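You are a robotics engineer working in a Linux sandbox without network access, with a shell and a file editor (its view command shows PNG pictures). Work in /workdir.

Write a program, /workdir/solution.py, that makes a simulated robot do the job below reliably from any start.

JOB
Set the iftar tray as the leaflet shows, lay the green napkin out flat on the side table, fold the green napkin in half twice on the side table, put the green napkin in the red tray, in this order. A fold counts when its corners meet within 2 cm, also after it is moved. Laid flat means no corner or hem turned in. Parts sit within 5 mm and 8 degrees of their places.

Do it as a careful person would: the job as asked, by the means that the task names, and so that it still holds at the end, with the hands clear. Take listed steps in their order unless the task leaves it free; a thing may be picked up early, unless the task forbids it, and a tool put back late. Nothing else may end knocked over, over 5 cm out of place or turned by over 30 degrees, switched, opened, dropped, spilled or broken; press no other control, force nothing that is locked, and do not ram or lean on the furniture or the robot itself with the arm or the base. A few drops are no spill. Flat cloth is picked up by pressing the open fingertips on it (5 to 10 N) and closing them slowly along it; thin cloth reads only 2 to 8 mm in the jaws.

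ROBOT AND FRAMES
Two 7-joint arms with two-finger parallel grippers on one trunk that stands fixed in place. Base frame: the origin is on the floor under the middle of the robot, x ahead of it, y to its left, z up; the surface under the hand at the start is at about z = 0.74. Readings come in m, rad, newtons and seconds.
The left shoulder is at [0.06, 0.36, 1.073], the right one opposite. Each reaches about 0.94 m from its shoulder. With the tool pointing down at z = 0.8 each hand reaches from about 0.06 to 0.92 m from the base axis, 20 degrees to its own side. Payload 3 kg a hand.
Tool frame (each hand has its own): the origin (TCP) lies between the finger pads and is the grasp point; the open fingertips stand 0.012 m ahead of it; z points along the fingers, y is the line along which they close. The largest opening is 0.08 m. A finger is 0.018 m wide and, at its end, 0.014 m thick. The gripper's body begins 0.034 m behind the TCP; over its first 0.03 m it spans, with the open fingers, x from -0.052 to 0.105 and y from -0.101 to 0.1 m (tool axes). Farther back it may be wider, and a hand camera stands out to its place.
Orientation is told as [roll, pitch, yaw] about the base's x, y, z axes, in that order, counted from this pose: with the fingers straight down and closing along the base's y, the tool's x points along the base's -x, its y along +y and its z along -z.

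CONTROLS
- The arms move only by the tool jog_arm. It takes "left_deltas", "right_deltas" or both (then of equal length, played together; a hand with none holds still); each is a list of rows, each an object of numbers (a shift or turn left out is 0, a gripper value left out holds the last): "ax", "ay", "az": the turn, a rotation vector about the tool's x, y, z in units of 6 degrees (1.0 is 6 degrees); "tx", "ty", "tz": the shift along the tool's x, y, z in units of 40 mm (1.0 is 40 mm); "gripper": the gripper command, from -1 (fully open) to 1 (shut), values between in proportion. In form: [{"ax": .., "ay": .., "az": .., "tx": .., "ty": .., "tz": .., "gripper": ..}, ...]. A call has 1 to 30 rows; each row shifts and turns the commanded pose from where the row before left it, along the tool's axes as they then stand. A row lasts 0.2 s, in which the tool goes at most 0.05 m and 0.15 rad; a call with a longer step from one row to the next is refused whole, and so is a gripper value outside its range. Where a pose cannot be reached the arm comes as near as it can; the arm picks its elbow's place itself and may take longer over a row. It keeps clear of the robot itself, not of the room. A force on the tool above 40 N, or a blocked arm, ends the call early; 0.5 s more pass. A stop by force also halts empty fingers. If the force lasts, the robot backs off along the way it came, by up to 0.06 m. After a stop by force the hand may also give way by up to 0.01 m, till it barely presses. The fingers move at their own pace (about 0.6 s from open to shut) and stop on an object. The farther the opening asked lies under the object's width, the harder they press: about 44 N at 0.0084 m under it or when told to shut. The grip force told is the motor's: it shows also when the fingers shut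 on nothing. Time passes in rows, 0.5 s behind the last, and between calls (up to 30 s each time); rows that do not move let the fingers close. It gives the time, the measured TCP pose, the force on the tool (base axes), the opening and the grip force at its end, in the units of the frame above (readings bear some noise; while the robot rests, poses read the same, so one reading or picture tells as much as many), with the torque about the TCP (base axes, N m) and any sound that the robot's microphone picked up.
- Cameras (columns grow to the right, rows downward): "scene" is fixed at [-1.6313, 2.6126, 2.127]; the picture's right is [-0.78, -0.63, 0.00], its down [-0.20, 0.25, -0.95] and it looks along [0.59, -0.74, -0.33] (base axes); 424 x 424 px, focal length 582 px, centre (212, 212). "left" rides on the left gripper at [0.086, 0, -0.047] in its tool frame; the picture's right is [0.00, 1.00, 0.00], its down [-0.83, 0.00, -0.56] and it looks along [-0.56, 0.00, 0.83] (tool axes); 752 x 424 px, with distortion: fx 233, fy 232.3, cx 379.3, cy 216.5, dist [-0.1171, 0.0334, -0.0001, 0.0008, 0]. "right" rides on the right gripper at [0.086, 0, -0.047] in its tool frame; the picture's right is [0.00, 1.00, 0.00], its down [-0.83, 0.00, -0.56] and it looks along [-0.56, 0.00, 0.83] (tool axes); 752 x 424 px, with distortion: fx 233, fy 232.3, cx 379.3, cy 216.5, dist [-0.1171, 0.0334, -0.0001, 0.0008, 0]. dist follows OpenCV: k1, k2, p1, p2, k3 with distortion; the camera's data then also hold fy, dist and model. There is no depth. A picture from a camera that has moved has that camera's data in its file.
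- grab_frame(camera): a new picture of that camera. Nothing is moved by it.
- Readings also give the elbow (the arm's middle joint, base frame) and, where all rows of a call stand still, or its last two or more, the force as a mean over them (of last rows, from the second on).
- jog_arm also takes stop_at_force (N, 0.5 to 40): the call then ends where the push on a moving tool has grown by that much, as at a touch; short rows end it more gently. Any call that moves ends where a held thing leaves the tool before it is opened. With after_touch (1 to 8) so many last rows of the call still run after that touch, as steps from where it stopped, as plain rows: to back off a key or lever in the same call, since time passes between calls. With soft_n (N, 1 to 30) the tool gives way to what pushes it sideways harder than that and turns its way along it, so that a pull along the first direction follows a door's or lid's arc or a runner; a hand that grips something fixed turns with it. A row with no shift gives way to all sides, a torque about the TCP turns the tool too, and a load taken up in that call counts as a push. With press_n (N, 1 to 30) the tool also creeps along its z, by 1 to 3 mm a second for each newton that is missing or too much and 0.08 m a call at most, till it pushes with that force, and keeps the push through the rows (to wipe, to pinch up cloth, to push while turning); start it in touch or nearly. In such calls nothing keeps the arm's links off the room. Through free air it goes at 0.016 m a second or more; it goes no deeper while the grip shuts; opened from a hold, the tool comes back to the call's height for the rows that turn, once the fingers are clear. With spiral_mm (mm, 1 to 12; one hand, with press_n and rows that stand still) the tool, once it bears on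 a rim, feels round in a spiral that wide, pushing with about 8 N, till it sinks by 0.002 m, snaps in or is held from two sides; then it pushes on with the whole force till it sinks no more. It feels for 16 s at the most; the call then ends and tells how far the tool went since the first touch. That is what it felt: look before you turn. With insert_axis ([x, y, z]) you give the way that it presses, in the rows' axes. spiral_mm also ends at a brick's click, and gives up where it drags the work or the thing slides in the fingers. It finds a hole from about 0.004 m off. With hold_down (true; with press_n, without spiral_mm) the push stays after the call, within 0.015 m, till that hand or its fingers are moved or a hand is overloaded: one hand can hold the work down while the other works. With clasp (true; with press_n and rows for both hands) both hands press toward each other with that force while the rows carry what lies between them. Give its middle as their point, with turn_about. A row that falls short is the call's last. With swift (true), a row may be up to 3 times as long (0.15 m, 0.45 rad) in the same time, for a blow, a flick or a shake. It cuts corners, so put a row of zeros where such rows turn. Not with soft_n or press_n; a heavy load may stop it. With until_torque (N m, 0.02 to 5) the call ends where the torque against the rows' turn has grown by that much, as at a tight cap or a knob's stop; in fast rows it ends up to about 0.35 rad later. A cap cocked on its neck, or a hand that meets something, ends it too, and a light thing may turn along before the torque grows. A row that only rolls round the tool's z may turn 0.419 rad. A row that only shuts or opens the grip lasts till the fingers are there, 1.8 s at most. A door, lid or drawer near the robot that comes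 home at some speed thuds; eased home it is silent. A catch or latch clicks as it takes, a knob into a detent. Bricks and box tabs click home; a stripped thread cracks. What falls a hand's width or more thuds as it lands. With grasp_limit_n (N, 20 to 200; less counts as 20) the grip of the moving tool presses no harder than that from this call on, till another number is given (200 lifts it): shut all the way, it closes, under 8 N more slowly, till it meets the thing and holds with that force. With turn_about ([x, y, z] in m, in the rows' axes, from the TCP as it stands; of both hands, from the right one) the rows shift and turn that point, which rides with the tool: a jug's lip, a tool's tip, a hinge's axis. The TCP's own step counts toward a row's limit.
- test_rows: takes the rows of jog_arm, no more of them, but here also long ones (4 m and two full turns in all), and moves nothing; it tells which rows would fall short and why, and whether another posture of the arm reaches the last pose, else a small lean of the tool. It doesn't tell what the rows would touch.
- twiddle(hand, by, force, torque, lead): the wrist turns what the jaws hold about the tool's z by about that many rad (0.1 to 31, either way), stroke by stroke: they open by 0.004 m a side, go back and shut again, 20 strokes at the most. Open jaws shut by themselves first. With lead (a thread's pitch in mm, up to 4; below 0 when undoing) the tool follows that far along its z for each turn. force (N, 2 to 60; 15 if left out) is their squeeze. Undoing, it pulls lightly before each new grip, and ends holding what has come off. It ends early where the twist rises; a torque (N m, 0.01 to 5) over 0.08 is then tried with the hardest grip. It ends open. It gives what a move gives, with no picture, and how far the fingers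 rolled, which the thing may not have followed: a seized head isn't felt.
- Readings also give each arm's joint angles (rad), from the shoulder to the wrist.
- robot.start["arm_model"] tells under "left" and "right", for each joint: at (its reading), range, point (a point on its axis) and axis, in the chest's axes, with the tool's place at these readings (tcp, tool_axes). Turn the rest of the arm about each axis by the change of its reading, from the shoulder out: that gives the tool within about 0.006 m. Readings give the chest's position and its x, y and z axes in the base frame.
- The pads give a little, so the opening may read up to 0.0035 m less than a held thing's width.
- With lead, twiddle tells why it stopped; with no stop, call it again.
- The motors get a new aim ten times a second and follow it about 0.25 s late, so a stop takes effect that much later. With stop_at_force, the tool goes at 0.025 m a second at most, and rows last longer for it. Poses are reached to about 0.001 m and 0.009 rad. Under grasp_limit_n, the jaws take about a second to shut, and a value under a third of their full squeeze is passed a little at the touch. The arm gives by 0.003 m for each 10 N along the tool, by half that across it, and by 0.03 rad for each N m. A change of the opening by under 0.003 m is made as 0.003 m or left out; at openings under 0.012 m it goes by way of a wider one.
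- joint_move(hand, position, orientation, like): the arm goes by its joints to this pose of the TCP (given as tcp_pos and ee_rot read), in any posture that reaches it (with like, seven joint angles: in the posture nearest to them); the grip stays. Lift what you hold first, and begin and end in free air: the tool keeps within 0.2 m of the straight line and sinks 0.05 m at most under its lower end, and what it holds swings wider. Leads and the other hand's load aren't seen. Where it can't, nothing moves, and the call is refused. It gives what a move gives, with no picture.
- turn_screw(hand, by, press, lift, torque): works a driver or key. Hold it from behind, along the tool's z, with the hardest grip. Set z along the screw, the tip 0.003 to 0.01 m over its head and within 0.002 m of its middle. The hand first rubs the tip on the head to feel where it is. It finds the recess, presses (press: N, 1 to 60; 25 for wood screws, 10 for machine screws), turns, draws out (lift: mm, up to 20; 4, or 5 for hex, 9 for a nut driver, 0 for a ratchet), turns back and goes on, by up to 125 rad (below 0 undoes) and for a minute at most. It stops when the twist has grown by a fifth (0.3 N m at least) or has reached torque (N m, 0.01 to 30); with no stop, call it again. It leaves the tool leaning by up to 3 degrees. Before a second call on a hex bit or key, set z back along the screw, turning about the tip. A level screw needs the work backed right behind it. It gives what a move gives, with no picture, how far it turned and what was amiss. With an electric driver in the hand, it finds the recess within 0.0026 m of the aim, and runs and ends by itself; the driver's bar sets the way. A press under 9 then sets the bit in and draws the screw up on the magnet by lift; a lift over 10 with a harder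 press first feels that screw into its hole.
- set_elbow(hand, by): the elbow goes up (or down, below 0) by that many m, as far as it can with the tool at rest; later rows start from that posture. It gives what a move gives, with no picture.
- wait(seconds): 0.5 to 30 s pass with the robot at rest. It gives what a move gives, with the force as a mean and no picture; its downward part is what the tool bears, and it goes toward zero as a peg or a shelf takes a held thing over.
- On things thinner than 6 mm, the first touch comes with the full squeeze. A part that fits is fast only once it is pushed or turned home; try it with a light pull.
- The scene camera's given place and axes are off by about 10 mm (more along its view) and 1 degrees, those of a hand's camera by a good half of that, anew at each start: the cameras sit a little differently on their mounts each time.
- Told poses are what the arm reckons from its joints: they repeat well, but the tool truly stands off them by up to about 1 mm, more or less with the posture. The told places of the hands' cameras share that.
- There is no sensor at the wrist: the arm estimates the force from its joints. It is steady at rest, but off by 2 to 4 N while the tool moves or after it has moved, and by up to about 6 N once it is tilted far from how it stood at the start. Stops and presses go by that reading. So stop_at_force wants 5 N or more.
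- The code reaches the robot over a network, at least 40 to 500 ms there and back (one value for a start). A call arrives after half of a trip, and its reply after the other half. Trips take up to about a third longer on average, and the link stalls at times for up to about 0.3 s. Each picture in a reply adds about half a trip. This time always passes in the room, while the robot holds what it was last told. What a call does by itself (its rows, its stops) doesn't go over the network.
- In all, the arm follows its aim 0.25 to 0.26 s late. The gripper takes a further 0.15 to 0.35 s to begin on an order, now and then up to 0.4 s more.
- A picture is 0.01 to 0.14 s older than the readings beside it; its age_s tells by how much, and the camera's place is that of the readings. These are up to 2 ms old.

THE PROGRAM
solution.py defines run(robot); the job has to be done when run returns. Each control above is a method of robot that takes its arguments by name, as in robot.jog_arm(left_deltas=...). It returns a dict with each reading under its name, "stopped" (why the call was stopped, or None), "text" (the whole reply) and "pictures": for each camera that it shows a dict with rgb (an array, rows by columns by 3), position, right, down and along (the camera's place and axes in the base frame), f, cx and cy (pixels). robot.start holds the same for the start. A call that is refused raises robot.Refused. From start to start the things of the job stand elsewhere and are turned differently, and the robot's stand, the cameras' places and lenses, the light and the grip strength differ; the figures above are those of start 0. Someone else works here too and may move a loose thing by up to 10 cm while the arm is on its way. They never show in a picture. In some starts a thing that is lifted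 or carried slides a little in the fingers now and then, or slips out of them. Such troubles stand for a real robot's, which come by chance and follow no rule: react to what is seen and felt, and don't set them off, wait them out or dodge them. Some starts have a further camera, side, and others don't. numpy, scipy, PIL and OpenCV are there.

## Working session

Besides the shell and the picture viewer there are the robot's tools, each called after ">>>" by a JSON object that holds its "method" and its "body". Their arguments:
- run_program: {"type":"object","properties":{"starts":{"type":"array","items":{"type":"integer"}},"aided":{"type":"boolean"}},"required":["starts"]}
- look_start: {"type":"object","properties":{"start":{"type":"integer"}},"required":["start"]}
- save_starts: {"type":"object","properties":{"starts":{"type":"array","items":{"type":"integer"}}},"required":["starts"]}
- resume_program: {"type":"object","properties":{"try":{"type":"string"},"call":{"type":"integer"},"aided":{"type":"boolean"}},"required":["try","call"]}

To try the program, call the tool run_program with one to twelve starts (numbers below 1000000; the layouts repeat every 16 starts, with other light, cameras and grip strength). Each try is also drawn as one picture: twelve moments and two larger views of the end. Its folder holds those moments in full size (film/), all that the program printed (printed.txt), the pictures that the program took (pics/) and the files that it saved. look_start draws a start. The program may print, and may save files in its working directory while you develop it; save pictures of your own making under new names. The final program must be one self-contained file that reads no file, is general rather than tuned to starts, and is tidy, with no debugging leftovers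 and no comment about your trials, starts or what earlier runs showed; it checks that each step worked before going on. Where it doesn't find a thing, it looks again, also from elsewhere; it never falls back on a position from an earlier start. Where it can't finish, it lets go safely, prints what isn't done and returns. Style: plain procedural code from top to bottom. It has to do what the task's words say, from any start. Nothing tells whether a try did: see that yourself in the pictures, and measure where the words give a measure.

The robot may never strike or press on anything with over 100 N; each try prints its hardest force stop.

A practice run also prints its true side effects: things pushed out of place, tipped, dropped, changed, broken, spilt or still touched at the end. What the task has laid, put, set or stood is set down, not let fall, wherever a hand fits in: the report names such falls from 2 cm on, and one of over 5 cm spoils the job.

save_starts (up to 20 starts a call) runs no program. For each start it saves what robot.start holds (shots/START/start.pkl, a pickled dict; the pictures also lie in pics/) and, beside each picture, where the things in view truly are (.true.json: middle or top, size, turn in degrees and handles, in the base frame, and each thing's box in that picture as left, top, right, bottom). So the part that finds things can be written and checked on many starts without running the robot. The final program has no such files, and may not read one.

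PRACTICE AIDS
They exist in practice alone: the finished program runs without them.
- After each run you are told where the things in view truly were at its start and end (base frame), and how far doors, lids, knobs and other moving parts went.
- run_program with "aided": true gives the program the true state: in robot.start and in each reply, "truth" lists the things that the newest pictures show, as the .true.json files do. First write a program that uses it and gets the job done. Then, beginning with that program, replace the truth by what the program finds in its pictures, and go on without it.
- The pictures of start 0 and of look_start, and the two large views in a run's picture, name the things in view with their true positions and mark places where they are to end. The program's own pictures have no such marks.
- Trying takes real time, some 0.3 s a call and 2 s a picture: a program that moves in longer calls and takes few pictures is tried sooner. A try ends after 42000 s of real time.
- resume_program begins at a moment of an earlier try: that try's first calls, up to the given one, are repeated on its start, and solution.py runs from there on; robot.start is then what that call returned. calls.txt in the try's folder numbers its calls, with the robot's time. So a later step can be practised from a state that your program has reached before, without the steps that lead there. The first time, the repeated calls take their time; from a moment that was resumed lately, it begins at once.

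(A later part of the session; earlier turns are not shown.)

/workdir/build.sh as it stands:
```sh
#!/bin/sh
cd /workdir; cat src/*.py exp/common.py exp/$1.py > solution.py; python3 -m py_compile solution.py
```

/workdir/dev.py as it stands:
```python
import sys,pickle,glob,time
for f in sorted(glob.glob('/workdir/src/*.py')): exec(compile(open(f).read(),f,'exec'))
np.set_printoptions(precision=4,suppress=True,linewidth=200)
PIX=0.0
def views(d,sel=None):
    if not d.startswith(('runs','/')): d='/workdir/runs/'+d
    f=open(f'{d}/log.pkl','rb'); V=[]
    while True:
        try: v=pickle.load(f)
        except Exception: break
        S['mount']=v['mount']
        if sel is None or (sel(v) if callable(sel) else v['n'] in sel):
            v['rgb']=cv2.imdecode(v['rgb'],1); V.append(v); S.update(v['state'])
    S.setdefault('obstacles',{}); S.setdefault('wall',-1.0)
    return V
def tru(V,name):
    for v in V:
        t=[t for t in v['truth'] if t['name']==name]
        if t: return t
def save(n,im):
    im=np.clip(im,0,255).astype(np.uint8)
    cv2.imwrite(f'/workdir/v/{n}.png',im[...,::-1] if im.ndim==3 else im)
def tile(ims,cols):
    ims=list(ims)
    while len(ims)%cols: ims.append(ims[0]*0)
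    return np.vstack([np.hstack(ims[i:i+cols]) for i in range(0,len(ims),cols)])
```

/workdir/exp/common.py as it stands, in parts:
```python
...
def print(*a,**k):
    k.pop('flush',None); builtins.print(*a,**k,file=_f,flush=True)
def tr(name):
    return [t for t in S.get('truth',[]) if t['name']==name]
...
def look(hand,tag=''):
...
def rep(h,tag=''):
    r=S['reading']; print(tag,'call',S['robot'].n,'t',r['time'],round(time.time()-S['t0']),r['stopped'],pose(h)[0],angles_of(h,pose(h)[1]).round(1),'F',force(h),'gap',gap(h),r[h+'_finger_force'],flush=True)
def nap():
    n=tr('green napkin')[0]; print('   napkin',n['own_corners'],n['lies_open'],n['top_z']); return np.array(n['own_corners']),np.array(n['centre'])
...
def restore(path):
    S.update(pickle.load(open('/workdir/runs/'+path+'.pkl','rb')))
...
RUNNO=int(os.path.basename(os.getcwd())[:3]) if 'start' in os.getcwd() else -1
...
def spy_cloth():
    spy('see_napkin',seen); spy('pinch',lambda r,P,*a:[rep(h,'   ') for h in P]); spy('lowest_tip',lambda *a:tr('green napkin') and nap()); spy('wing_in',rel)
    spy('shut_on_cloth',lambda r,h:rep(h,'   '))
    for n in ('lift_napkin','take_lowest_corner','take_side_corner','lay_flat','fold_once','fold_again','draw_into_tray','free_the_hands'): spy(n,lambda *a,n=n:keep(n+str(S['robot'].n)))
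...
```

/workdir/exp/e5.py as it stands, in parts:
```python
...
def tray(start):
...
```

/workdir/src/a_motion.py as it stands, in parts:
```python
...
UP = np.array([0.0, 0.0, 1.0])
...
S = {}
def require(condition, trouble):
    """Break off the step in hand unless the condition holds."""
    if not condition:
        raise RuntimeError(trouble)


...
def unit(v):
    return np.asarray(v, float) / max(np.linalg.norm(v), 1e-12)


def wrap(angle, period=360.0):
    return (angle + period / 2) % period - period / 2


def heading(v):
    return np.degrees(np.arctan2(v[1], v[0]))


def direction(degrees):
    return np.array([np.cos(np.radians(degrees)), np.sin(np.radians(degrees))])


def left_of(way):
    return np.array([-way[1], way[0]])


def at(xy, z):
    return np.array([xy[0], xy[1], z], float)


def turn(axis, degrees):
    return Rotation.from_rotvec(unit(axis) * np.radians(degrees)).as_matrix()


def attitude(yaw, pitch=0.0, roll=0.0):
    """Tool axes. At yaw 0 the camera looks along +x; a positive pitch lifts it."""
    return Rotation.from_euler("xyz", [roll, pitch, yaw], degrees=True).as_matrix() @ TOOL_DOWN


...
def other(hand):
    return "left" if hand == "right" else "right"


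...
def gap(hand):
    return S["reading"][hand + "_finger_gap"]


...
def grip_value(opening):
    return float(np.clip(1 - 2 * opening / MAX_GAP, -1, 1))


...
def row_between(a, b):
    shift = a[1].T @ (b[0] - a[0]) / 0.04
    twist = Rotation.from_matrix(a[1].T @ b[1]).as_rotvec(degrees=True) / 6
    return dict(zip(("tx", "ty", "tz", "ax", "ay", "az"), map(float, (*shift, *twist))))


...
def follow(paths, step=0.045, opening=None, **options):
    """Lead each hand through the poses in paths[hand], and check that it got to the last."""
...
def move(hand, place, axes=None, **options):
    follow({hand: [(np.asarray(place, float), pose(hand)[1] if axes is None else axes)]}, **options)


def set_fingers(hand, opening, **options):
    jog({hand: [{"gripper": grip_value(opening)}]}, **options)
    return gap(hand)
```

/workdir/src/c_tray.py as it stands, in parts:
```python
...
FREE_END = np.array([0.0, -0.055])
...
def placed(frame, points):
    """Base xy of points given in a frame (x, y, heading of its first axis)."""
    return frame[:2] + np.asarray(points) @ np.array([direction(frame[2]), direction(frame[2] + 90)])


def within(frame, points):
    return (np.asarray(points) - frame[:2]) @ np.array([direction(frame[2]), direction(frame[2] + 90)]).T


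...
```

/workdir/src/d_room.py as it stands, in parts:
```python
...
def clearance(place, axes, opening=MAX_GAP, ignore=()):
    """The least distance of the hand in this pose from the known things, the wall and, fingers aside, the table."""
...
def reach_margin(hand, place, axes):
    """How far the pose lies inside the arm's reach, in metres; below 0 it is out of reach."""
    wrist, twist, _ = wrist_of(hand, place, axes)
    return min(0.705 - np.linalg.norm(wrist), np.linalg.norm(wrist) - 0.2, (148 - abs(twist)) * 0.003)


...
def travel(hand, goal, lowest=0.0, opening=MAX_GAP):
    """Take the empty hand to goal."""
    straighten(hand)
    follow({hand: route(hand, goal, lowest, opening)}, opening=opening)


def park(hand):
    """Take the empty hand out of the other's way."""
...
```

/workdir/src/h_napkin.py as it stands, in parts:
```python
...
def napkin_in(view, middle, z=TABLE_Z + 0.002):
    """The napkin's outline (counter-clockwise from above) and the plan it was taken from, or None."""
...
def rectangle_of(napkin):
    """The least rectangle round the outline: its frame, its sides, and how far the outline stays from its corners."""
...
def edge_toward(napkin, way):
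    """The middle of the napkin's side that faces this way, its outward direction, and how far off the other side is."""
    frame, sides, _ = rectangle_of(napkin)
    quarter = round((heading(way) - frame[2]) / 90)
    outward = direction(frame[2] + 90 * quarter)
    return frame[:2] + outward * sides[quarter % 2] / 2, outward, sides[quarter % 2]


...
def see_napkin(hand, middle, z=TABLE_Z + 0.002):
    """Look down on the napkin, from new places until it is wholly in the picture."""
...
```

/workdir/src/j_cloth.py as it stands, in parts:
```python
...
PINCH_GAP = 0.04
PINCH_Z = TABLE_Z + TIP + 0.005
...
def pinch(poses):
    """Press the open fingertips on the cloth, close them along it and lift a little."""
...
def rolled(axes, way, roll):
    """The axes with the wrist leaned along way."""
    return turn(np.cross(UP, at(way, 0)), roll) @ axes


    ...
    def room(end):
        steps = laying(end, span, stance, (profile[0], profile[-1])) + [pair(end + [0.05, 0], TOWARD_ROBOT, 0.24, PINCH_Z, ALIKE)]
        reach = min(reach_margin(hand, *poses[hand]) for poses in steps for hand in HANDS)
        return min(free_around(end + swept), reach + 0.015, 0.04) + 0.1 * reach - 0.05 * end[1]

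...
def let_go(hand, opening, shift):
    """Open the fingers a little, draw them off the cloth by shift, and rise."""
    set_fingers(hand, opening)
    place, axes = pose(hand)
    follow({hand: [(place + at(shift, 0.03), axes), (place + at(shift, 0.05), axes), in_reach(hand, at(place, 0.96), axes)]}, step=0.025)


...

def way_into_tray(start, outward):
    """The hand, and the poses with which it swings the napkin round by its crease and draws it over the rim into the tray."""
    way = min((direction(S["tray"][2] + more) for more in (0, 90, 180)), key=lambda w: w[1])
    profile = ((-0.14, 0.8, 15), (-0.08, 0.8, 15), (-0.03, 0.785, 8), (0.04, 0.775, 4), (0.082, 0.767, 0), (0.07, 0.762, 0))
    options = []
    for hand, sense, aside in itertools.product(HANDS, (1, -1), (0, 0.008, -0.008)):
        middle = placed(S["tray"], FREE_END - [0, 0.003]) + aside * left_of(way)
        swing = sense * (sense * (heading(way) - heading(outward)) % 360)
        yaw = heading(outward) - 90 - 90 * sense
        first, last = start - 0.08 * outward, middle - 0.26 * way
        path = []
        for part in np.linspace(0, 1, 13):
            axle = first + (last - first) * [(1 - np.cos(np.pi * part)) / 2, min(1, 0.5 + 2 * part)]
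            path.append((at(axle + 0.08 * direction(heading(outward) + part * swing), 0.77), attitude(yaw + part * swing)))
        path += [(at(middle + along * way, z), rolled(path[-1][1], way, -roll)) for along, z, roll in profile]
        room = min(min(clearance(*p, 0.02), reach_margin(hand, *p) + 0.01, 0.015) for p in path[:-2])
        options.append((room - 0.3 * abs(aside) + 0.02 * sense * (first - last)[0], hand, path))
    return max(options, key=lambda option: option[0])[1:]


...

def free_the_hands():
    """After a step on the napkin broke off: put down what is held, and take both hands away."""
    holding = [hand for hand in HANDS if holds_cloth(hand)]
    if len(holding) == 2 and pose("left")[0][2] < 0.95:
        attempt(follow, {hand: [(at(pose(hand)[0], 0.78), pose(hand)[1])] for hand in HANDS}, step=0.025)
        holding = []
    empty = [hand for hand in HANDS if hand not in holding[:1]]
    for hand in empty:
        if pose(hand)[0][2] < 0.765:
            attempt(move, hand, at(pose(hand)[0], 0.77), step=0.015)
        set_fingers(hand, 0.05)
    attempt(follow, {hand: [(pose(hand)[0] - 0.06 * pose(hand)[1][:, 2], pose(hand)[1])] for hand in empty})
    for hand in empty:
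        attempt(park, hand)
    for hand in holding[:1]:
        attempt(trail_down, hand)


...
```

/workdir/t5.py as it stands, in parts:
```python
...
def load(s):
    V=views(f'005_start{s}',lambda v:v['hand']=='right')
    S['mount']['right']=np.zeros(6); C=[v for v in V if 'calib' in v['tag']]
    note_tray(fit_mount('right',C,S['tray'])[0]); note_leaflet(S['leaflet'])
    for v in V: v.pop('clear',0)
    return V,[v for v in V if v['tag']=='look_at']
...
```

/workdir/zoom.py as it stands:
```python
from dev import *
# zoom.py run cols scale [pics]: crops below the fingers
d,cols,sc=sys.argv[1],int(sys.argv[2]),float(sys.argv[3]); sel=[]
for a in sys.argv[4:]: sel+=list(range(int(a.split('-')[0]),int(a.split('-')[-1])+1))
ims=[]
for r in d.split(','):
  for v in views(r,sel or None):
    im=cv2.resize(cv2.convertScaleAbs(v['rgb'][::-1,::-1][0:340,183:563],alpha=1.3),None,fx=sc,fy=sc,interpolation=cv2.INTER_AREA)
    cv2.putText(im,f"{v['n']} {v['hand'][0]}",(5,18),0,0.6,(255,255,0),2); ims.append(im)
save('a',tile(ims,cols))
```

View /workdir/v/a.png

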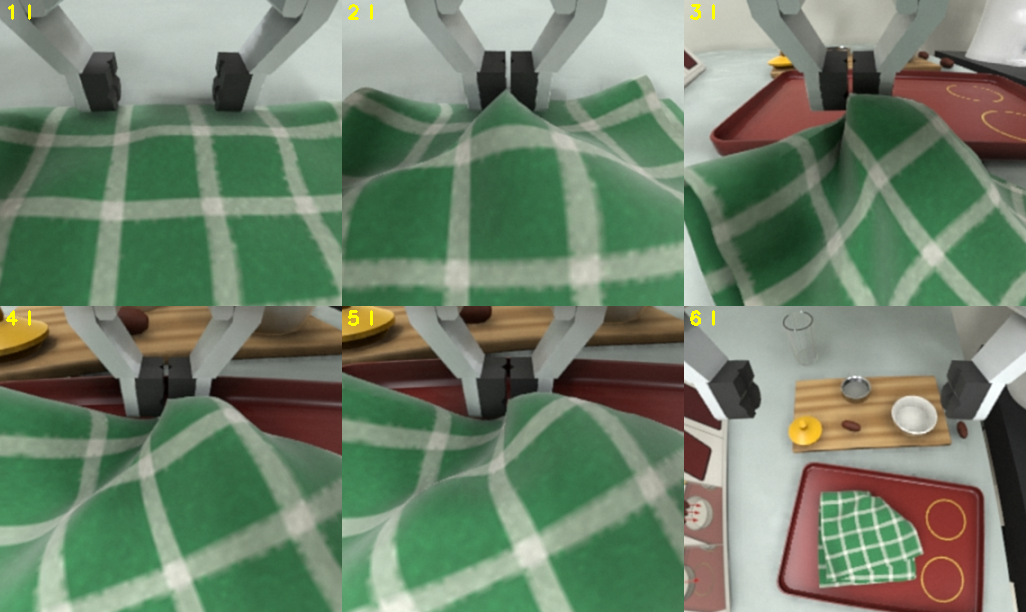

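```bash
cd /workdir
cat > /tmp/t.py <<'E'
import sys; sys.path.insert(0,'/workdir')
from dev import *
V=views('070_start3'); S.update(pickle.load(open('/workdir/runs/066_start3/fold_again36.pkl','rb')))
st=np.array([.46,.271]); h,P=way_into_tray(st,direction(90))
pts=[st]+[p[0][:2] for p in P]
for L in (.08,.1,.11,.12,.14,.16):
    o=direction(90); ax=st-L*o; out=[]
    for a,b in zip(pts,pts[1:]):
        for q in np.linspace(a,b,20): o=unit(q-ax); ax=q-L*o
        out.append(round(heading(o)))
    print(L,out[7],out[13],out[-1])
for r in('070','071'):
  for v in views(r+'_start3'):
    t=[t for t in v['truth'] if t['name']=='green napkin'][0]; p=v['tool'][0][:2]
    print(r,v['n'],round(heading(p-t['centre'][:2])),round(heading(p-np.mean(t['own_corners'],0)[:2])-29))
E
python3 /tmp/t.py
```

```text
0.08 -23 -93 -99
0.1 -4 -68 -95
0.11 4 -53 -92
0.12 11 -38 -87
0.14 23 -10 -74
0.16 33 13 -56
070 0 48 62
070 1 91 88
070 2 95 90
070 3 9 8
070 4 -71 -71
070 5 -87 -92
070 6 -75 -81
071 0 48 62
071 1 92 87
071 2 95 90
071 3 -55 -51
071 4 -87 -85
071 5 -85 -81
071 6 -62 -70
```

```bash
cd /workdir && python3 - <<'E'
p='src/j_cloth.py'; s=open(p).read()
a=s.index('def way_into_tray'); b=s.index('def free_the_hands')
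s=s[:a]+'''def way_into_tray():
    """The middle of the tray's free end, and the way in which the napkin is drawn to it."""
    return placed(S["tray"], FREE_END - [0, 0.003]), min((direction(S["tray"][2] + more) for more in (0, 90, 180)), key=lambda w: w[1])


def handiest(options):
    """Of several hands with their paths, the one that leaves the most room."""
    return max(options, key=lambda option: min(min(reach_margin(option[0], *p), 4 * clearance(*p, PINCH_GAP)) for p in option[1]))


def turn_crease_to_tray(napkin):
    """Slide the folded napkin round under the fingertips, till the crease of its second fold lies before the tray."""
    middle, way = way_into_tray()
    first, last = rectangle_of(napkin)[0][:2], middle - 0.26 * way
    swing = -((heading(edge_toward(napkin, -way)[1]) - heading(way)) % 360)
    hand, path = handiest((hand, [(at(first + (last - first) * min(1, 3 * part), PINCH_Z), attitude(yaw + part * swing))
                                  for part in np.linspace(0, 1, 25)]) for hand, yaw in (("left", 0), ("right", 180)))
    park(other(hand))
    travel(hand, (path[0][0] + 0.05 * UP, path[0][1]), 0.86, 0.06)
    move(hand, *path[0], step=0.015)
    rows = [row_between(a, b) for a, b in zip(path, path[1:])]
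    require(not jog({hand: [{}] * 5 + rows}, press_n=7), "the napkin did not slide")
    let_go(hand, 0.06, (0, 0))


def draw_into_tray(napkin):
    """Pinch along the crease, which wraps all layers, draw the napkin over the rim, and smooth the pinch out again."""
    middle, way = way_into_tray()
    edge, outward, _ = edge_toward(napkin, way)
    profile = ((-0.15, 0.795, 15), (-0.08, 0.8, 15), (-0.03, 0.785, 8), (0.03, 0.775, 4), (0.06, 0.767, 0), (0.066, 0.761, 0))
    hand, path = handiest((hand, [(at(edge - 0.011 * outward, PINCH_Z), attitude(heading(outward) + yaw))]
                           + [(at(middle + along * way, z), rolled(attitude(heading(way) + yaw), way, -roll)) for along, z, roll in profile])
                          for hand in HANDS for yaw in (0, 180))
    park(other(hand))
    pinch({hand: path[0]})
    follow({hand: path[1:]}, step=0.02)
    jog({hand: [{}] * 4 + [{"gripper": grip_value(opening)} for opening in (0.015, 0.025, 0.035, 0.045)]}, press_n=5)
    let_go(hand, 0.045, (0, 0))


'''+s[b:]
open(p,'w').write(s)
E
cat > exp/e19.py <<'E'
def main(robot):
    global follow,jog
    restore('066_start3/fold_again36'); spy_cloth()
    j0=jog
    def show(h):
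        look(h); rep(h); C,c=nap(); print('   dist',sorted(int(1000*np.linalg.norm(a-b)) for a,b in itertools.combinations(C,2)))
    def jog(R,**k):
        if 'press_n' not in k: return j0(R,**k)
        h,=R; show(h); r=j0(R,**k); show(h); return r
    n=napkin_in(look('left'),np.array([.46,.2]))
    turn_crease_to_tray(n); m,w=way_into_tray(); park('right'); n=see_napkin('left',m-.26*w)
    draw_into_tray(n); park('right'); see_napkin('left',placed(S['tray'],FREE_END))
E
./build.sh e19
```

```text
(no output)
```

>>> {"method": "resume_program", "body": {"try": "066_start3", "call": 182, "aided": true}}

```text
start 3: the program ran to its end; ended at 304 s after 35 calls; force stops 0; side effects: none; picture: runs/072_start3/film.png
truly, at the start (base frame, m): red tray middle [0.422, -0.032, 0.748], turned 81.0 degrees; steel coaster middle [0.473, -0.321, 0.758], turned -86.0 degrees; tea glass middle [0.585, -0.429, 0.784], turned 171.0 degrees; glass cover middle [0.567, -0.225, 0.766], turned -114.0 degrees; date bowl middle [0.366, -0.252, 0.762], turned -86.0 degrees; date middle [0.482, -0.234, 0.759], turned -19.0 degrees; green napkin middle [0.476, 0.158, 0.759], its own corners [[0.447, 0.129, 0.741], [0.393, 0.172, 0.756], [0.443, 0.205, 0.754], [0.563, 0.099, 0.743]], 27% lying open; side table top [0.625, -0.065, 0.74], turned -90.0 degrees; red tray top [0.476, -0.041, 0.744], turned 81.0 degrees; iftar tray leaflet middle [0.801, -0.1, 0.873], turned -79.0 degrees; wooden board middle [0.446, -0.281, 0.745], turned -86.0 degrees
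truly, at the end (base frame, m): red tray middle [0.422, -0.032, 0.748], turned 81.0 degrees; steel coaster middle [0.473, -0.321, 0.758], turned -86.0 degrees; tea glass middle [0.585, -0.429, 0.784], turned 171.0 degrees; glass cover middle [0.567, -0.225, 0.766], turned -114.0 degrees; date bowl middle [0.366, -0.252, 0.762], turned -86.0 degrees; date middle [0.265, -0.238, 0.749], turned -84.0 degrees; date middle [0.482, -0.234, 0.759], turned -19.0 degrees; date middle [0.272, -0.334, 0.749], turned -85.0 degrees; green napkin middle [0.47, -0.038, 0.746], its own corners [[0.41, 0.045, 0.746], [0.398, 0.029, 0.748], [0.403, 0.032, 0.745], [0.405, 0.046, 0.745]], 27% lying open; side table top [0.625, -0.065, 0.74], turned -90.0 degrees; red tray top [0.476, -0.041, 0.744], turned 81.0 degrees; wooden board middle [0.446, -0.281, 0.745], turned -86.0 degrees; iftar tray leaflet middle [0.801, -0.1, 0.873], turned -79.0 degrees
```

```bash
cd /workdir; grep -v pic runs/072_start3/log.txt | head -c 4000; python3 zoom.py 072_start3 4 0.85 1-8
```

```text
 call 6 t 258.2 21 None [0.4592 0.2012 0.7568] [-0.3  0.1 -0.2] F [-0.3  0.7  1. ] gap 0.0601 0.1
   napkin [[0.527, 0.126, 0.743], [0.538, 0.134, 0.744], [0.531, 0.127, 0.741], [0.532, 0.124, 0.741]] 0.26 0.761
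   dist [3, 4, 5, 10, 12, 13]
 call 8 t 264.7 95 None [0.5209 0.2152 0.7547] [-188.7   -0.    -0.2] F [-1.9  1.7  7.9] gap 0.0598 0.0
   napkin [[0.464, 0.299, 0.743], [0.453, 0.292, 0.744], [0.46, 0.297, 0.741], [0.459, 0.301, 0.741]] 0.26 0.76
   dist [4, 4, 5, 9, 11, 13]
see_napkin call 15 t 276.5: left [0.52   0.2157] -> {..}
   area 0.251 True [ 0.522  0.213 81.187] [155. 154.] [6. 7. 7. 3.]
   napkin [[0.464, 0.299, 0.743], [0.452, 0.292, 0.744], [0.46, 0.297, 0.741], [0.459, 0.301, 0.741]] 0.26 0.76
   dist [4, 4, 5, 9, 11, 13]
 call 20 t 281.1 151 None [0.5115 0.1472 0.757 ] [-99.2  -0.    0.1] F [-0.8  0.5 -0.2] gap 0.04 0.1
   napkin [[0.464, 0.299, 0.743], [0.452, 0.292, 0.744], [0.46, 0.297, 0.741], [0.459, 0.301, 0.741]] 0.26 0.76
   dist [4, 4, 5, 9, 11, 13]
 call 22 t 289.9 276 None [0.5127 0.147  0.7552] [-98.9   0.2  -0.3] F [0.9 0.7 6.5] gap 0.0021 5.1
   napkin [[0.459, 0.297, 0.742], [0.446, 0.281, 0.743], [0.452, 0.287, 0.741], [0.454, 0.298, 0.741]] 0.25 0.759
   dist [5, 8, 11, 12, 18, 20]
pinch call 24 t 291.5: {..} -> None
    call 24 t 291.5 304 None [0.5106 0.1476 0.7735] [-98.9  -0.2   0.3] F [-0.8 -0.4  0.4] gap 0.0021 5.2
 call 27 t 295.6 376 None [ 0.4686 -0.1066  0.761 ] [-99.    0.3   0.1] F [-0.4  1.7  1.6] gap 0.0021 5.6
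   napkin [[0.41, 0.046, 0.746], [0.399, 0.026, 0.747], [0.404, 0.034, 0.745], [0.406, 0.047, 0.745]] 0.26 0.767
   dist [4, 9, 13, 13, 22, 22]
 call 29 t 298.1 432 None [ 0.4688 -0.1069  0.7587] [-98.9  -0.2   0. ] F [-0.2  0.6  4. ] gap 0.0447 0.1
   napkin [[0.41, 0.045, 0.746], [0.398, 0.03, 0.748], [0.403, 0.032, 0.745], [0.405, 0.046, 0.745]] 0.27 0.763
   dist [5, 6, 14, 14, 17, 19]
draw_into_tray call 32 t 301.8: {..} -> None
see_napkin call 35 t 304.1: left [ 0.4763 -0.0406] -> {..}
   area 0.254 True [ 0.471 -0.043 84.193] [162. 153.] [ 7. 14. 12.  6.]
   napkin [[0.41, 0.045, 0.746], [0.398, 0.029, 0.748], [0.403, 0.032, 0.745], [0.405, 0.046, 0.745]] 0.27 0.763
   dist [5, 6, 14, 14, 18, 20]
```

View /workdir/v/a.png

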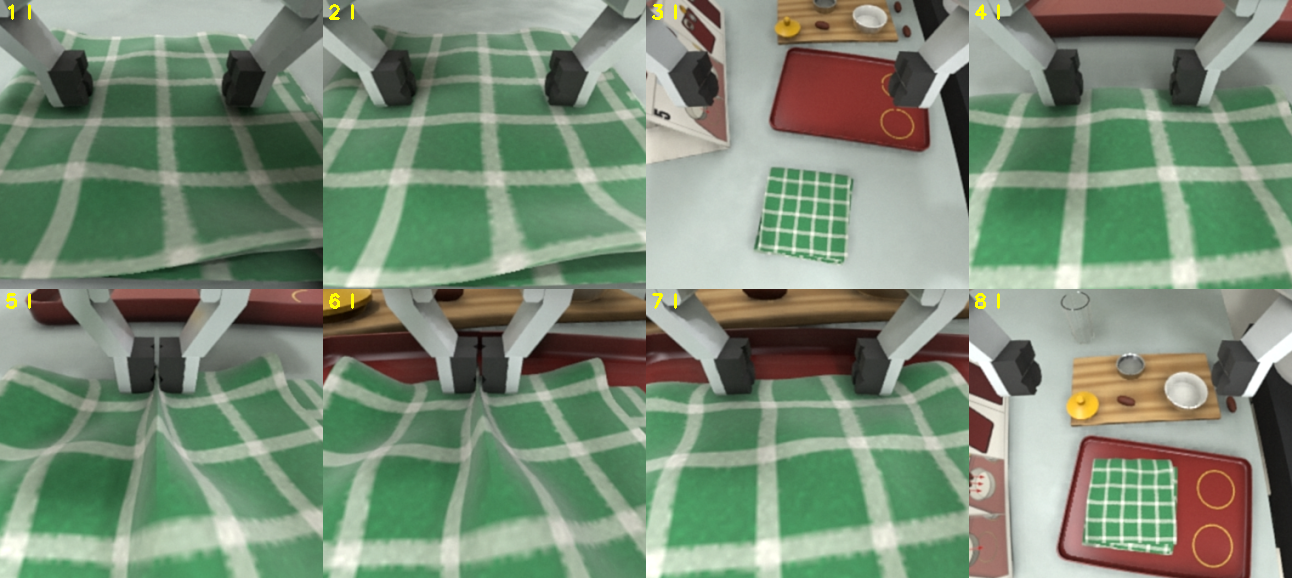

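```bash
cd /workdir
cat > exp/e20.py <<'E'
def main(robot):
    restore('066_start3/fold_again36'); h='left'
    def show(tag,pic=True):
        if pic: look(h)
        C=np.array(tr('green napkin')[0]['own_corners']); print(tag,((C-C[3])*1000).round().astype(int).tolist(),max(int(1000*np.linalg.norm(a-b)) for a,b in itertools.combinations(C,2)),gap(h),tr('green napkin')[0]['top_z'])
    E=np.array([.46,.28]); O=np.array([.382,.279])
    xy,yaw,way,w={73:(E+[0,-.017],117,90,.04),74:(O+.027*direction(-45),135,135,.04),75:(E+[0,-.011],90,90,.028),76:(E+[-.03,-.013],105,110,.04)}[RUNNO]
    A=attitude(yaw-180); p=at(xy,PINCH_Z)
    travel(h,(p+.03*UP,A),.8,w); move(h,p-.001*UP,A,step=.015)
    jog({h:[{}]*4+[{'gripper':grip_value(o)} for o in (.033,.026,.019,.012,0) if o<w-.004]+[{}]},press_n=7,grasp_limit_n=200); show('shut')
    D=direction(way)
    follow({h:[(p+.02*UP,A),(at(xy+.04*D,.8),rolled(A,D,-15))]},step=.02); show('up')
    follow({h:[(at(xy+.09*D,.778),A),(at(xy+.12*D,.758),A)]},step=.02); show('down',False)
    set_fingers(h,.04); move(h,at(xy+.07*D,.9),A); show('free')
E
./build.sh e20
```

```text
(no output)
```

>>> {"method": "resume_program", "body": {"try": "066_start3", "call": 182, "aided": true}}

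```text
start 3: the program ran to its end; ended at 271 s after 15 calls; force stops 0; side effects: none; picture: runs/073_start3/film.png
truly, at the start (base frame, m): red tray middle [0.422, -0.032, 0.748], turned 81.0 degrees; steel coaster middle [0.473, -0.321, 0.758], turned -86.0 degrees; tea glass middle [0.585, -0.429, 0.784], turned 171.0 degrees; glass cover middle [0.567, -0.225, 0.766], turned -114.0 degrees; date bowl middle [0.366, -0.252, 0.762], turned -86.0 degrees; date middle [0.482, -0.234, 0.759], turned -19.0 degrees; green napkin middle [0.476, 0.158, 0.759], its own corners [[0.447, 0.129, 0.741], [0.393, 0.172, 0.756], [0.443, 0.205, 0.754], [0.563, 0.099, 0.743]], 27% lying open; side table top [0.625, -0.065, 0.74], turned -90.0 degrees; red tray top [0.476, -0.041, 0.744], turned 81.0 degrees; iftar tray leaflet middle [0.801, -0.1, 0.873], turned -79.0 degrees; wooden board middle [0.446, -0.281, 0.745], turned -86.0 degrees
truly, at the end (base frame, m): red tray middle [0.422, -0.032, 0.748], turned 81.0 degrees; steel coaster middle [0.473, -0.321, 0.758], turned -86.0 degrees; tea glass middle [0.585, -0.429, 0.784], turned 171.0 degrees; glass cover middle [0.567, -0.225, 0.766], turned -114.0 degrees; date bowl middle [0.366, -0.252, 0.762], turned -86.0 degrees; date middle [0.265, -0.238, 0.749], turned -84.0 degrees; date middle [0.482, -0.234, 0.759], turned -19.0 degrees; date middle [0.272, -0.334, 0.749], turned -85.0 degrees; green napkin middle [0.462, 0.326, 0.744], its own corners [[0.527, 0.249, 0.742], [0.547, 0.275, 0.743], [0.53, 0.252, 0.741], [0.531, 0.248, 0.741]], 26% lying open; side table top [0.625, -0.065, 0.74], turned -90.0 degrees; red tray top [0.476, -0.041, 0.744], turned 81.0 degrees; wooden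 board middle [0.446, -0.281, 0.745], turned -86.0 degrees
```

>>> {"method": "resume_program", "body": {"try": "066_start3", "call": 182, "aided": true}}

```text
start 3: the program ran to its end; ended at 268 s after 13 calls; force stops 0; side effects: napkin is still touched; picture: runs/074_start3/film.png
truly, at the start (base frame, m): red tray middle [0.422, -0.032, 0.748], turned 81.0 degrees; steel coaster middle [0.473, -0.321, 0.758], turned -86.0 degrees; tea glass middle [0.585, -0.429, 0.784], turned 171.0 degrees; glass cover middle [0.567, -0.225, 0.766], turned -114.0 degrees; date bowl middle [0.366, -0.252, 0.762], turned -86.0 degrees; date middle [0.482, -0.234, 0.759], turned -19.0 degrees; green napkin middle [0.476, 0.158, 0.759], its own corners [[0.447, 0.129, 0.741], [0.393, 0.172, 0.756], [0.443, 0.205, 0.754], [0.563, 0.099, 0.743]], 27% lying open; side table top [0.625, -0.065, 0.74], turned -90.0 degrees; red tray top [0.476, -0.041, 0.744], turned 81.0 degrees; iftar tray leaflet middle [0.801, -0.1, 0.873], turned -79.0 degrees; wooden board middle [0.446, -0.281, 0.745], turned -86.0 degrees
truly, at the end (base frame, m): red tray middle [0.422, -0.032, 0.748], turned 81.0 degrees; steel coaster middle [0.473, -0.321, 0.758], turned -86.0 degrees; tea glass middle [0.585, -0.429, 0.784], turned 171.0 degrees; glass cover middle [0.567, -0.225, 0.766], turned -114.0 degrees; date bowl middle [0.366, -0.252, 0.762], turned -86.0 degrees; date middle [0.265, -0.238, 0.749], turned -84.0 degrees; date middle [0.482, -0.234, 0.759], turned -19.0 degrees; date middle [0.272, -0.334, 0.749], turned -85.0 degrees; green napkin middle [0.362, 0.282, 0.744], its own corners [[0.427, 0.208, 0.743], [0.432, 0.218, 0.744], [0.437,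 0.211, 0.741], [0.437, 0.209, 0.741]], 25% lying open; side table top [0.625, -0.065, 0.74], turned -90.0 degrees; red tray top [0.476, -0.041, 0.744], turned 81.0 degrees; wooden board middle [0.446, -0.281, 0.745], turned -86.0 degrees
```

>>> {"method": "resume_program", "body": {"try": "066_start3", "call": 182, "aided": true}}

```text
start 3: the program ran to its end; ended at 270 s after 15 calls; force stops 0; side effects: none; picture: runs/075_start3/film.png
truly, at the start (base frame, m): red tray middle [0.422, -0.032, 0.748], turned 81.0 degrees; steel coaster middle [0.473, -0.321, 0.758], turned -86.0 degrees; tea glass middle [0.585, -0.429, 0.784], turned 171.0 degrees; glass cover middle [0.567, -0.225, 0.766], turned -114.0 degrees; date bowl middle [0.366, -0.252, 0.762], turned -86.0 degrees; date middle [0.482, -0.234, 0.759], turned -19.0 degrees; green napkin middle [0.476, 0.158, 0.759], its own corners [[0.447, 0.129, 0.741], [0.393, 0.172, 0.756], [0.443, 0.205, 0.754], [0.563, 0.099, 0.743]], 27% lying open; side table top [0.625, -0.065, 0.74], turned -90.0 degrees; red tray top [0.476, -0.041, 0.744], turned 81.0 degrees; iftar tray leaflet middle [0.801, -0.1, 0.873], turned -79.0 degrees; wooden board middle [0.446, -0.281, 0.745], turned -86.0 degrees
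truly, at the end (base frame, m): red tray middle [0.422, -0.032, 0.748], turned 81.0 degrees; steel coaster middle [0.473, -0.321, 0.758], turned -86.0 degrees; tea glass middle [0.585, -0.429, 0.784], turned 171.0 degrees; glass cover middle [0.567, -0.225, 0.766], turned -114.0 degrees; date bowl middle [0.366, -0.252, 0.762], turned -86.0 degrees; date middle [0.265, -0.238, 0.749], turned -84.0 degrees; date middle [0.482, -0.234, 0.759], turned -19.0 degrees; date middle [0.272, -0.334, 0.749], turned -85.0 degrees; green napkin middle [0.46, 0.303, 0.744], its own corners [[0.529, 0.226, 0.743], [0.541, 0.265, 0.744], [0.532, 0.228, 0.741], [0.533, 0.225, 0.741]], 28% lying open; side table top [0.625, -0.065, 0.74], turned -90.0 degrees; red tray top [0.476, -0.041, 0.744], turned 81.0 degrees; wooden board middle [0.446, -0.281, 0.745], turned -86.0 degrees
```

```bash
cd /workdir; for r in 073 074 075; do grep -v pic runs/${r}_start3/log.txt | head -c 1000; done; python3 zoom.py 073_start3,074_start3,075_start3 3 0.85
```

```text
shut [[-5, 2, 2], [8, 25, 2], [-2, 3, 0], [0, 0, 0]] 26 0.007 0.768
up [[-4, 0, 2], [9, 27, 2], [-1, 2, 0], [0, 0, 0]] 29 0.0018 0.792
down [[-4, 0, 2], [12, 32, 2], [-1, 3, 0], [0, 0, 0]] 35 0.0018 0.776
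free [[-4, 1, 1], [16, 27, 2], [-1, 4, 0], [0, 0, 0]] 32 0.0398 0.764
shut [[-9, 0, 2], [-4, 10, 3], [-1, 3, 0], [0, 0, 0]] 11 0.0018 0.766
up [[-10, -1, 2], [-4, 9, 3], [0, 3, 0], [0, 0, 0]] 11 0.0018 0.796
down [[-10, -1, 2], [-5, 8, 3], [0, 2, 0], [0, 0, 0]] 10 0.0018 0.765
    ! 13 test_rows left hand would fall short: row 4 (row 4: joint 6, 7 at its end (1 is at the shoulder); short by 0.011 m and 0.0 rad; another posture of the arm reaches the last pose)
EXC RuntimeError('a pose is out of reach') [('main', 1512), ('move', 173), ('follow', 157), ('require', 23)]
shut [[-4, 1, 2], [4, 15, 3], [-1, 3, 0], [0, 0, 0]] 16 0.0018 0.761
up [[-4, 1, 2], [5, 33, 3], [-1, 3, 0], [0, 0, 0]] 33 0.0018 0.791
down [[-4, 1, 2], [8, 40, 3], [-1, 3, 0], [0, 0, 0]] 40 0.0018 0.771
free [[-4, 1, 2], [8, 40, 3], [-1, 3, 0], [0, 0, 0]] 40 0.0398 0.767
```

View /workdir/v/a.png

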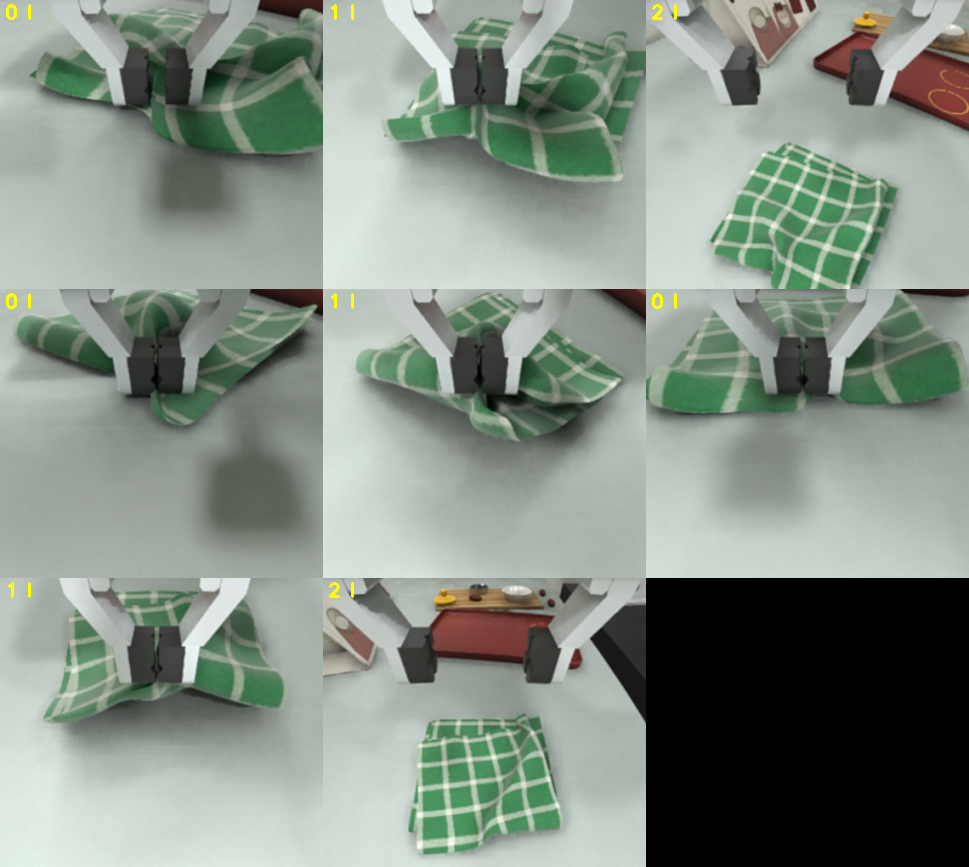

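```bash
cd /workdir
python3 - <<'E'
p='src/j_cloth.py'; s=open(p).read()
a=s.index('def way_into_tray'); b=s.index('def free_the_hands')
s=s[:a]+'''def way_into_tray():
    """The middle of the tray's free end, the way in which the napkin is drawn to it, and the side it swings to at last."""
    more = min((0, 90, 180), key=lambda m: direction(S["tray"][2] + m)[1])
    return placed(S["tray"], FREE_END - [0, 0.003]), direction(S["tray"][2] + more), -1 if more == 180 else 1


def handiest(options):
    """Of several hands with their paths, the one that leaves the most room."""
    return max(options, key=lambda option: min(min(reach_margin(option[0], *p), 4 * clearance(*p, PINCH_GAP)) for p in option[1]))


def corner_toward(napkin, way):
    """The corner of the folded napkin that points this way, and the direction in which it points."""
    frame, sides, _ = rectangle_of(napkin)
    corner = placed(frame, np.sign(within(frame, frame[:2] + way)) * sides / 2)
    return corner, unit(corner - frame[:2])


def slide(napkin, goal, swing, z=PINCH_Z):
    """Press the fingertips on the middle of the folded napkin, and slide it to goal while turning it by swing."""
    start = rectangle_of(napkin)[0][:2]
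    parts = np.linspace(0, 1, min(25, int(abs(swing) / 7 + np.linalg.norm(goal - start) / 0.02) + 3))
    hand, path = handiest((hand, [(at(start + part * (goal - start), z), attitude(yaw + (part - 0.5) * swing)) for part in parts])
                          for hand in HANDS for yaw in range(-120, 121, 30))
    park(other(hand))
    travel(hand, (path[0][0] + 0.05 * UP, path[0][1]), 0.86, 0.06)
    move(hand, *path[0], step=0.015)
    require(not jog({hand: [{}] * 5 + [row_between(a, b) for a, b in zip(path, path[1:])]}, press_n=7), "the napkin did not slide")
    let_go(hand, 0.06, (0, 0))


def draw_into_tray(napkin):
    """Pinch the corner in which all layers join, draw the napkin over the rim behind it, and swing it square."""
    middle, way, side = way_into_tray()
    tip, outward = corner_toward(napkin, way)
    profile = ((-0.14, -0.025, 0.8, 0, 15), (-0.09, -0.025, 0.82, 0, 15), (0.0, -0.025, 0.8, 0, 15), (0.07, -0.025, 0.785, 0, 10),
               (0.081, 0.005, 0.78, 15, 8), (0.075, 0.035, 0.772, 30, 8), (0.06, 0.057, 0.763, 45, 8))
    hand, path = handiest(
        (hand, [(at(tip - 0.027 * outward, PINCH_Z), attitude(heading(outward) + yaw))]
         + [(at(middle + along * way + side * aside * left_of(way), z), turn(UP, side * swing) @ rolled(attitude(heading(way) + yaw), way, -roll))
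            for along, aside, z, swing, roll in profile])
        for hand in HANDS for yaw in (0, 180))
    park(other(hand))
    pinch({hand: path[0]})
    follow({hand: path[1:]}, step=0.02)
    let_go(hand, PINCH_GAP, (0, 0))


'''+s[b:]
open(p,'w').write(s)
E
cat > exp/e19.py <<'E'
def main(robot):
    global follow,jog
    restore('066_start3/fold_again36'); spy_cloth()
    f0=follow
    def show(h):
        look(h); rep(h); C,c=nap(); print('   dist',sorted(int(1000*np.linalg.norm(a-b)) for a,b in itertools.combinations(C,2)))
    def follow(P,**k):
        if k.get('step')!=0.02: return f0(P,**k)
        (h,p),=P.items()
        for part in (p[:2],p[2:4],p[4:]): f0({h:part},**k); show(h)
    n=napkin_in(look('left'),np.array([.46,.2])); m,w,sd=way_into_tray(); g=m-.245*w-.025*sd*left_of(w)
    slide(n,g,wrap(heading(w)-heading(corner_toward(n,direction(135))[1]))); park('right'); n=see_napkin('left',g)
    draw_into_tray(n); park('right'); see_napkin('left',placed(S['tray'],FREE_END))
E
./build.sh e19
```

```text
(no output)
```

>>> {"method": "resume_program", "body": {"try": "066_start3", "call": 182, "aided": true}}

```text
start 3: the program ran to its end; ended at 297 s after 34 calls; force stops 0; side effects: none; picture: runs/076_start3/film.png
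truly, at the start (base frame, m): red tray middle [0.422, -0.032, 0.748], turned 81.0 degrees; steel coaster middle [0.473, -0.321, 0.758], turned -86.0 degrees; tea glass middle [0.585, -0.429, 0.784], turned 171.0 degrees; glass cover middle [0.567, -0.225, 0.766], turned -114.0 degrees; date bowl middle [0.366, -0.252, 0.762], turned -86.0 degrees; date middle [0.482, -0.234, 0.759], turned -19.0 degrees; green napkin middle [0.476, 0.158, 0.759], its own corners [[0.447, 0.129, 0.741], [0.393, 0.172, 0.756], [0.443, 0.205, 0.754], [0.563, 0.099, 0.743]], 27% lying open; side table top [0.625, -0.065, 0.74], turned -90.0 degrees; red tray top [0.476, -0.041, 0.744], turned 81.0 degrees; iftar tray leaflet middle [0.801, -0.1, 0.873], turned -79.0 degrees; wooden board middle [0.446, -0.281, 0.745], turned -86.0 degrees
truly, at the end (base frame, m): red tray middle [0.422, -0.032, 0.748], turned 81.0 degrees; steel coaster middle [0.473, -0.321, 0.758], turned -86.0 degrees; tea glass middle [0.585, -0.429, 0.784], turned 171.0 degrees; glass cover middle [0.567, -0.225, 0.766], turned -114.0 degrees; date bowl middle [0.366, -0.252, 0.762], turned -86.0 degrees; date middle [0.265, -0.238, 0.749], turned -84.0 degrees; date middle [0.482, -0.234, 0.759], turned -19.0 degrees; date middle [0.272, -0.334, 0.749], turned -85.0 degrees; green napkin middle [0.477, -0.045, 0.749], its own corners [[0.529, 0.035, 0.747], [0.515, 0.037, 0.748], [0.53, 0.052, 0.745], [0.531, 0.051, 0.745]], 26% lying open; side table top [0.625, -0.065, 0.74], turned -90.0 degrees; red tray top [0.476, -0.041, 0.744], turned 81.0 degrees; wooden board middle [0.446, -0.281, 0.745], turned -86.0 degrees; iftar tray leaflet middle [0.801, -0.1, 0.873], turned -79.0 degrees
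```

```bash
cd /workdir; grep -v pic runs/076_start3/log.txt | head -c 4000; python3 zoom.py 076_start3 3 1.0 1-6
```

```text
see_napkin call 12 t 271.3: left [0.5423 0.197 ] -> {..}
   area 0.251 True [ 0.543  0.196 33.968] [155. 154.] [5. 6. 7. 4.]
   napkin [[0.565, 0.297, 0.743], [0.552, 0.301, 0.743], [0.563, 0.299, 0.741], [0.564, 0.302, 0.741]] 0.27 0.761
   dist [3, 3, 5, 11, 12, 13]
pinch call 19 t 281.4: {..} -> None
    call 19 t 281.4 377 None [0.5258 0.1154 0.7751] [-101.1   -0.2    0. ] F [-1.2  1.6 -0.4] gap 0.0016 30.8
 call 22 t 283.3 417 None [0.5187 0.0439 0.8196] [-99.1 -14.5   2.1] F [-1.7  0.6  0.8] gap 0.0016 30.8
   napkin [[0.547, 0.202, 0.743], [0.535, 0.2, 0.744], [0.538, 0.209, 0.741], [0.539, 0.211, 0.741]] 0.24 0.815
   dist [2, 9, 11, 12, 12, 12]
 call 25 t 285.9 481 None [ 0.4935 -0.1135  0.7848] [-99.  -10.    1.6] F [-0.6  2.6  1.3] gap 0.0016 31.0
   napkin [[0.517, 0.061, 0.759], [0.505, 0.057, 0.756], [0.511, 0.073, 0.766], [0.512, 0.072, 0.766]] 0.26 0.784
   dist [1, 13, 13, 15, 19, 19]
 call 28 t 288.5 536 None [ 0.413  -0.0925  0.7638] [-143.9   -4.7    6.6] F [-0.5  0.8  2.6] gap 0.0016 30.5
   napkin [[0.536, 0.036, 0.747], [0.523, 0.039, 0.748], [0.539, 0.053, 0.745], [0.54, 0.051, 0.745]] 0.26 0.773
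   dist [2, 13, 15, 17, 21, 21]
draw_into_tray call 31 t 292.5: {..} -> None
see_napkin call 34 t 296.4: left [ 0.4763 -0.0406] -> {..}
   area 0.257 True [  0.48   -0.049 -71.565] [158. 158.] [ 5.  4.  9. 16.]
   napkin [[0.529, 0.035, 0.747], [0.515, 0.037, 0.748], [0.53, 0.052, 0.745], [0.531, 0.051, 0.745]] 0.26 0.774
   dist [1, 14, 16, 17, 21, 21]
```

View /workdir/v/a.png

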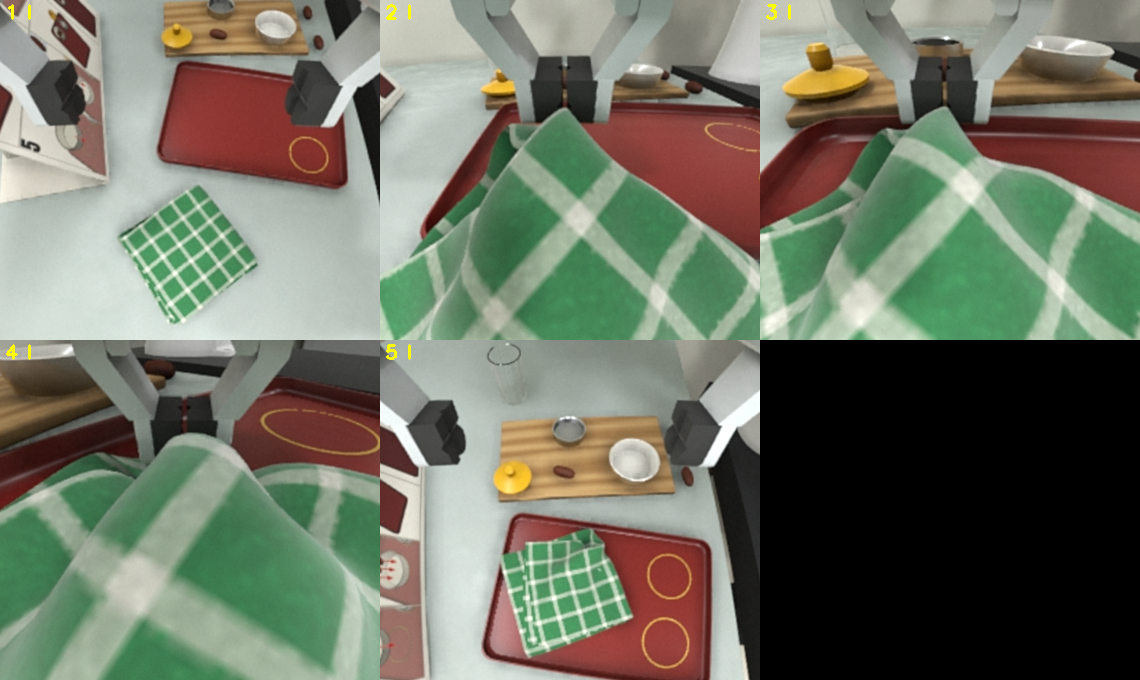

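```bash
cd /workdir
python3 - <<'E'
import json,glob,cv2,numpy as np
from dev import *
for s in range(16):
    T=json.load(open(glob.glob(f'shots/{s}/pics/*scene.true.json')[0]))
    T=T if isinstance(T,list) else T.get('things',T)
    print(s,[(t['name'],t.get('top'),t['yaw']) for t in T if t['name'] in('side table',)],sorted({t['name'] for t in T}) if s==0 else '')
ims=[cv2.imread(f'shots/{s}/pics/000_scene.png')[...,::-1] for s in (0,3,9)]
r2=[cv2.resize(views(f'005_start{s}',[0])[0]['rgb'][::-1,::-1],(424,239)) for s in (0,3,9)]
r3=[cv2.resize(views(f'005_start{s}',[3])[0]['rgb'][::-1,::-1],(424,239)) for s in (0,3,9)]
save('a',np.vstack([np.hstack(ims),np.hstack(r2),np.hstack(r3)]))
E
```

```text
0 [('side table', [0.725, -0.265, 0.74], -90.0)] ['date', 'date bowl', 'glass cover', 'green napkin', 'iftar tray leaflet', 'red tray', 'side table', 'steel coaster', 'tea glass', 'wooden board']
1 [('side table', [0.725, -0.265, 0.74], -90.0)] 
2 [('side table', [0.675, -0.315, 0.74], -90.0)] 
3 [('side table', [0.625, -0.065, 0.74], -90.0)] 
4 [('side table', [0.625, -0.265, 0.74], -90.0)] 
5 [('side table', [0.625, -0.065, 0.74], -90.0)] 
6 [('side table', [0.625, -0.165, 0.74], -90.0)] 
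7 [('side table', [0.625, -0.165, 0.74], -90.0)] 
8 [('side table', [0.725, -0.265, 0.74], -90.0)] 
9 [('side table', [0.625, 0.035, 0.74], -90.0)] 
10 [('side table', [0.625, -0.065, 0.74], -90.0)] 
11 [('side table', [0.625, -0.215, 0.74], -90.0)] 
12 [('side table', [0.625, -0.115, 0.74], -90.0)] 
13 [('side table', [0.725, -0.265, 0.74], -90.0)] 
14 [('side table', [0.625, -0.165, 0.74], -90.0)] 
15 [('side table', [0.625, -0.165, 0.74], -90.0)] 
```

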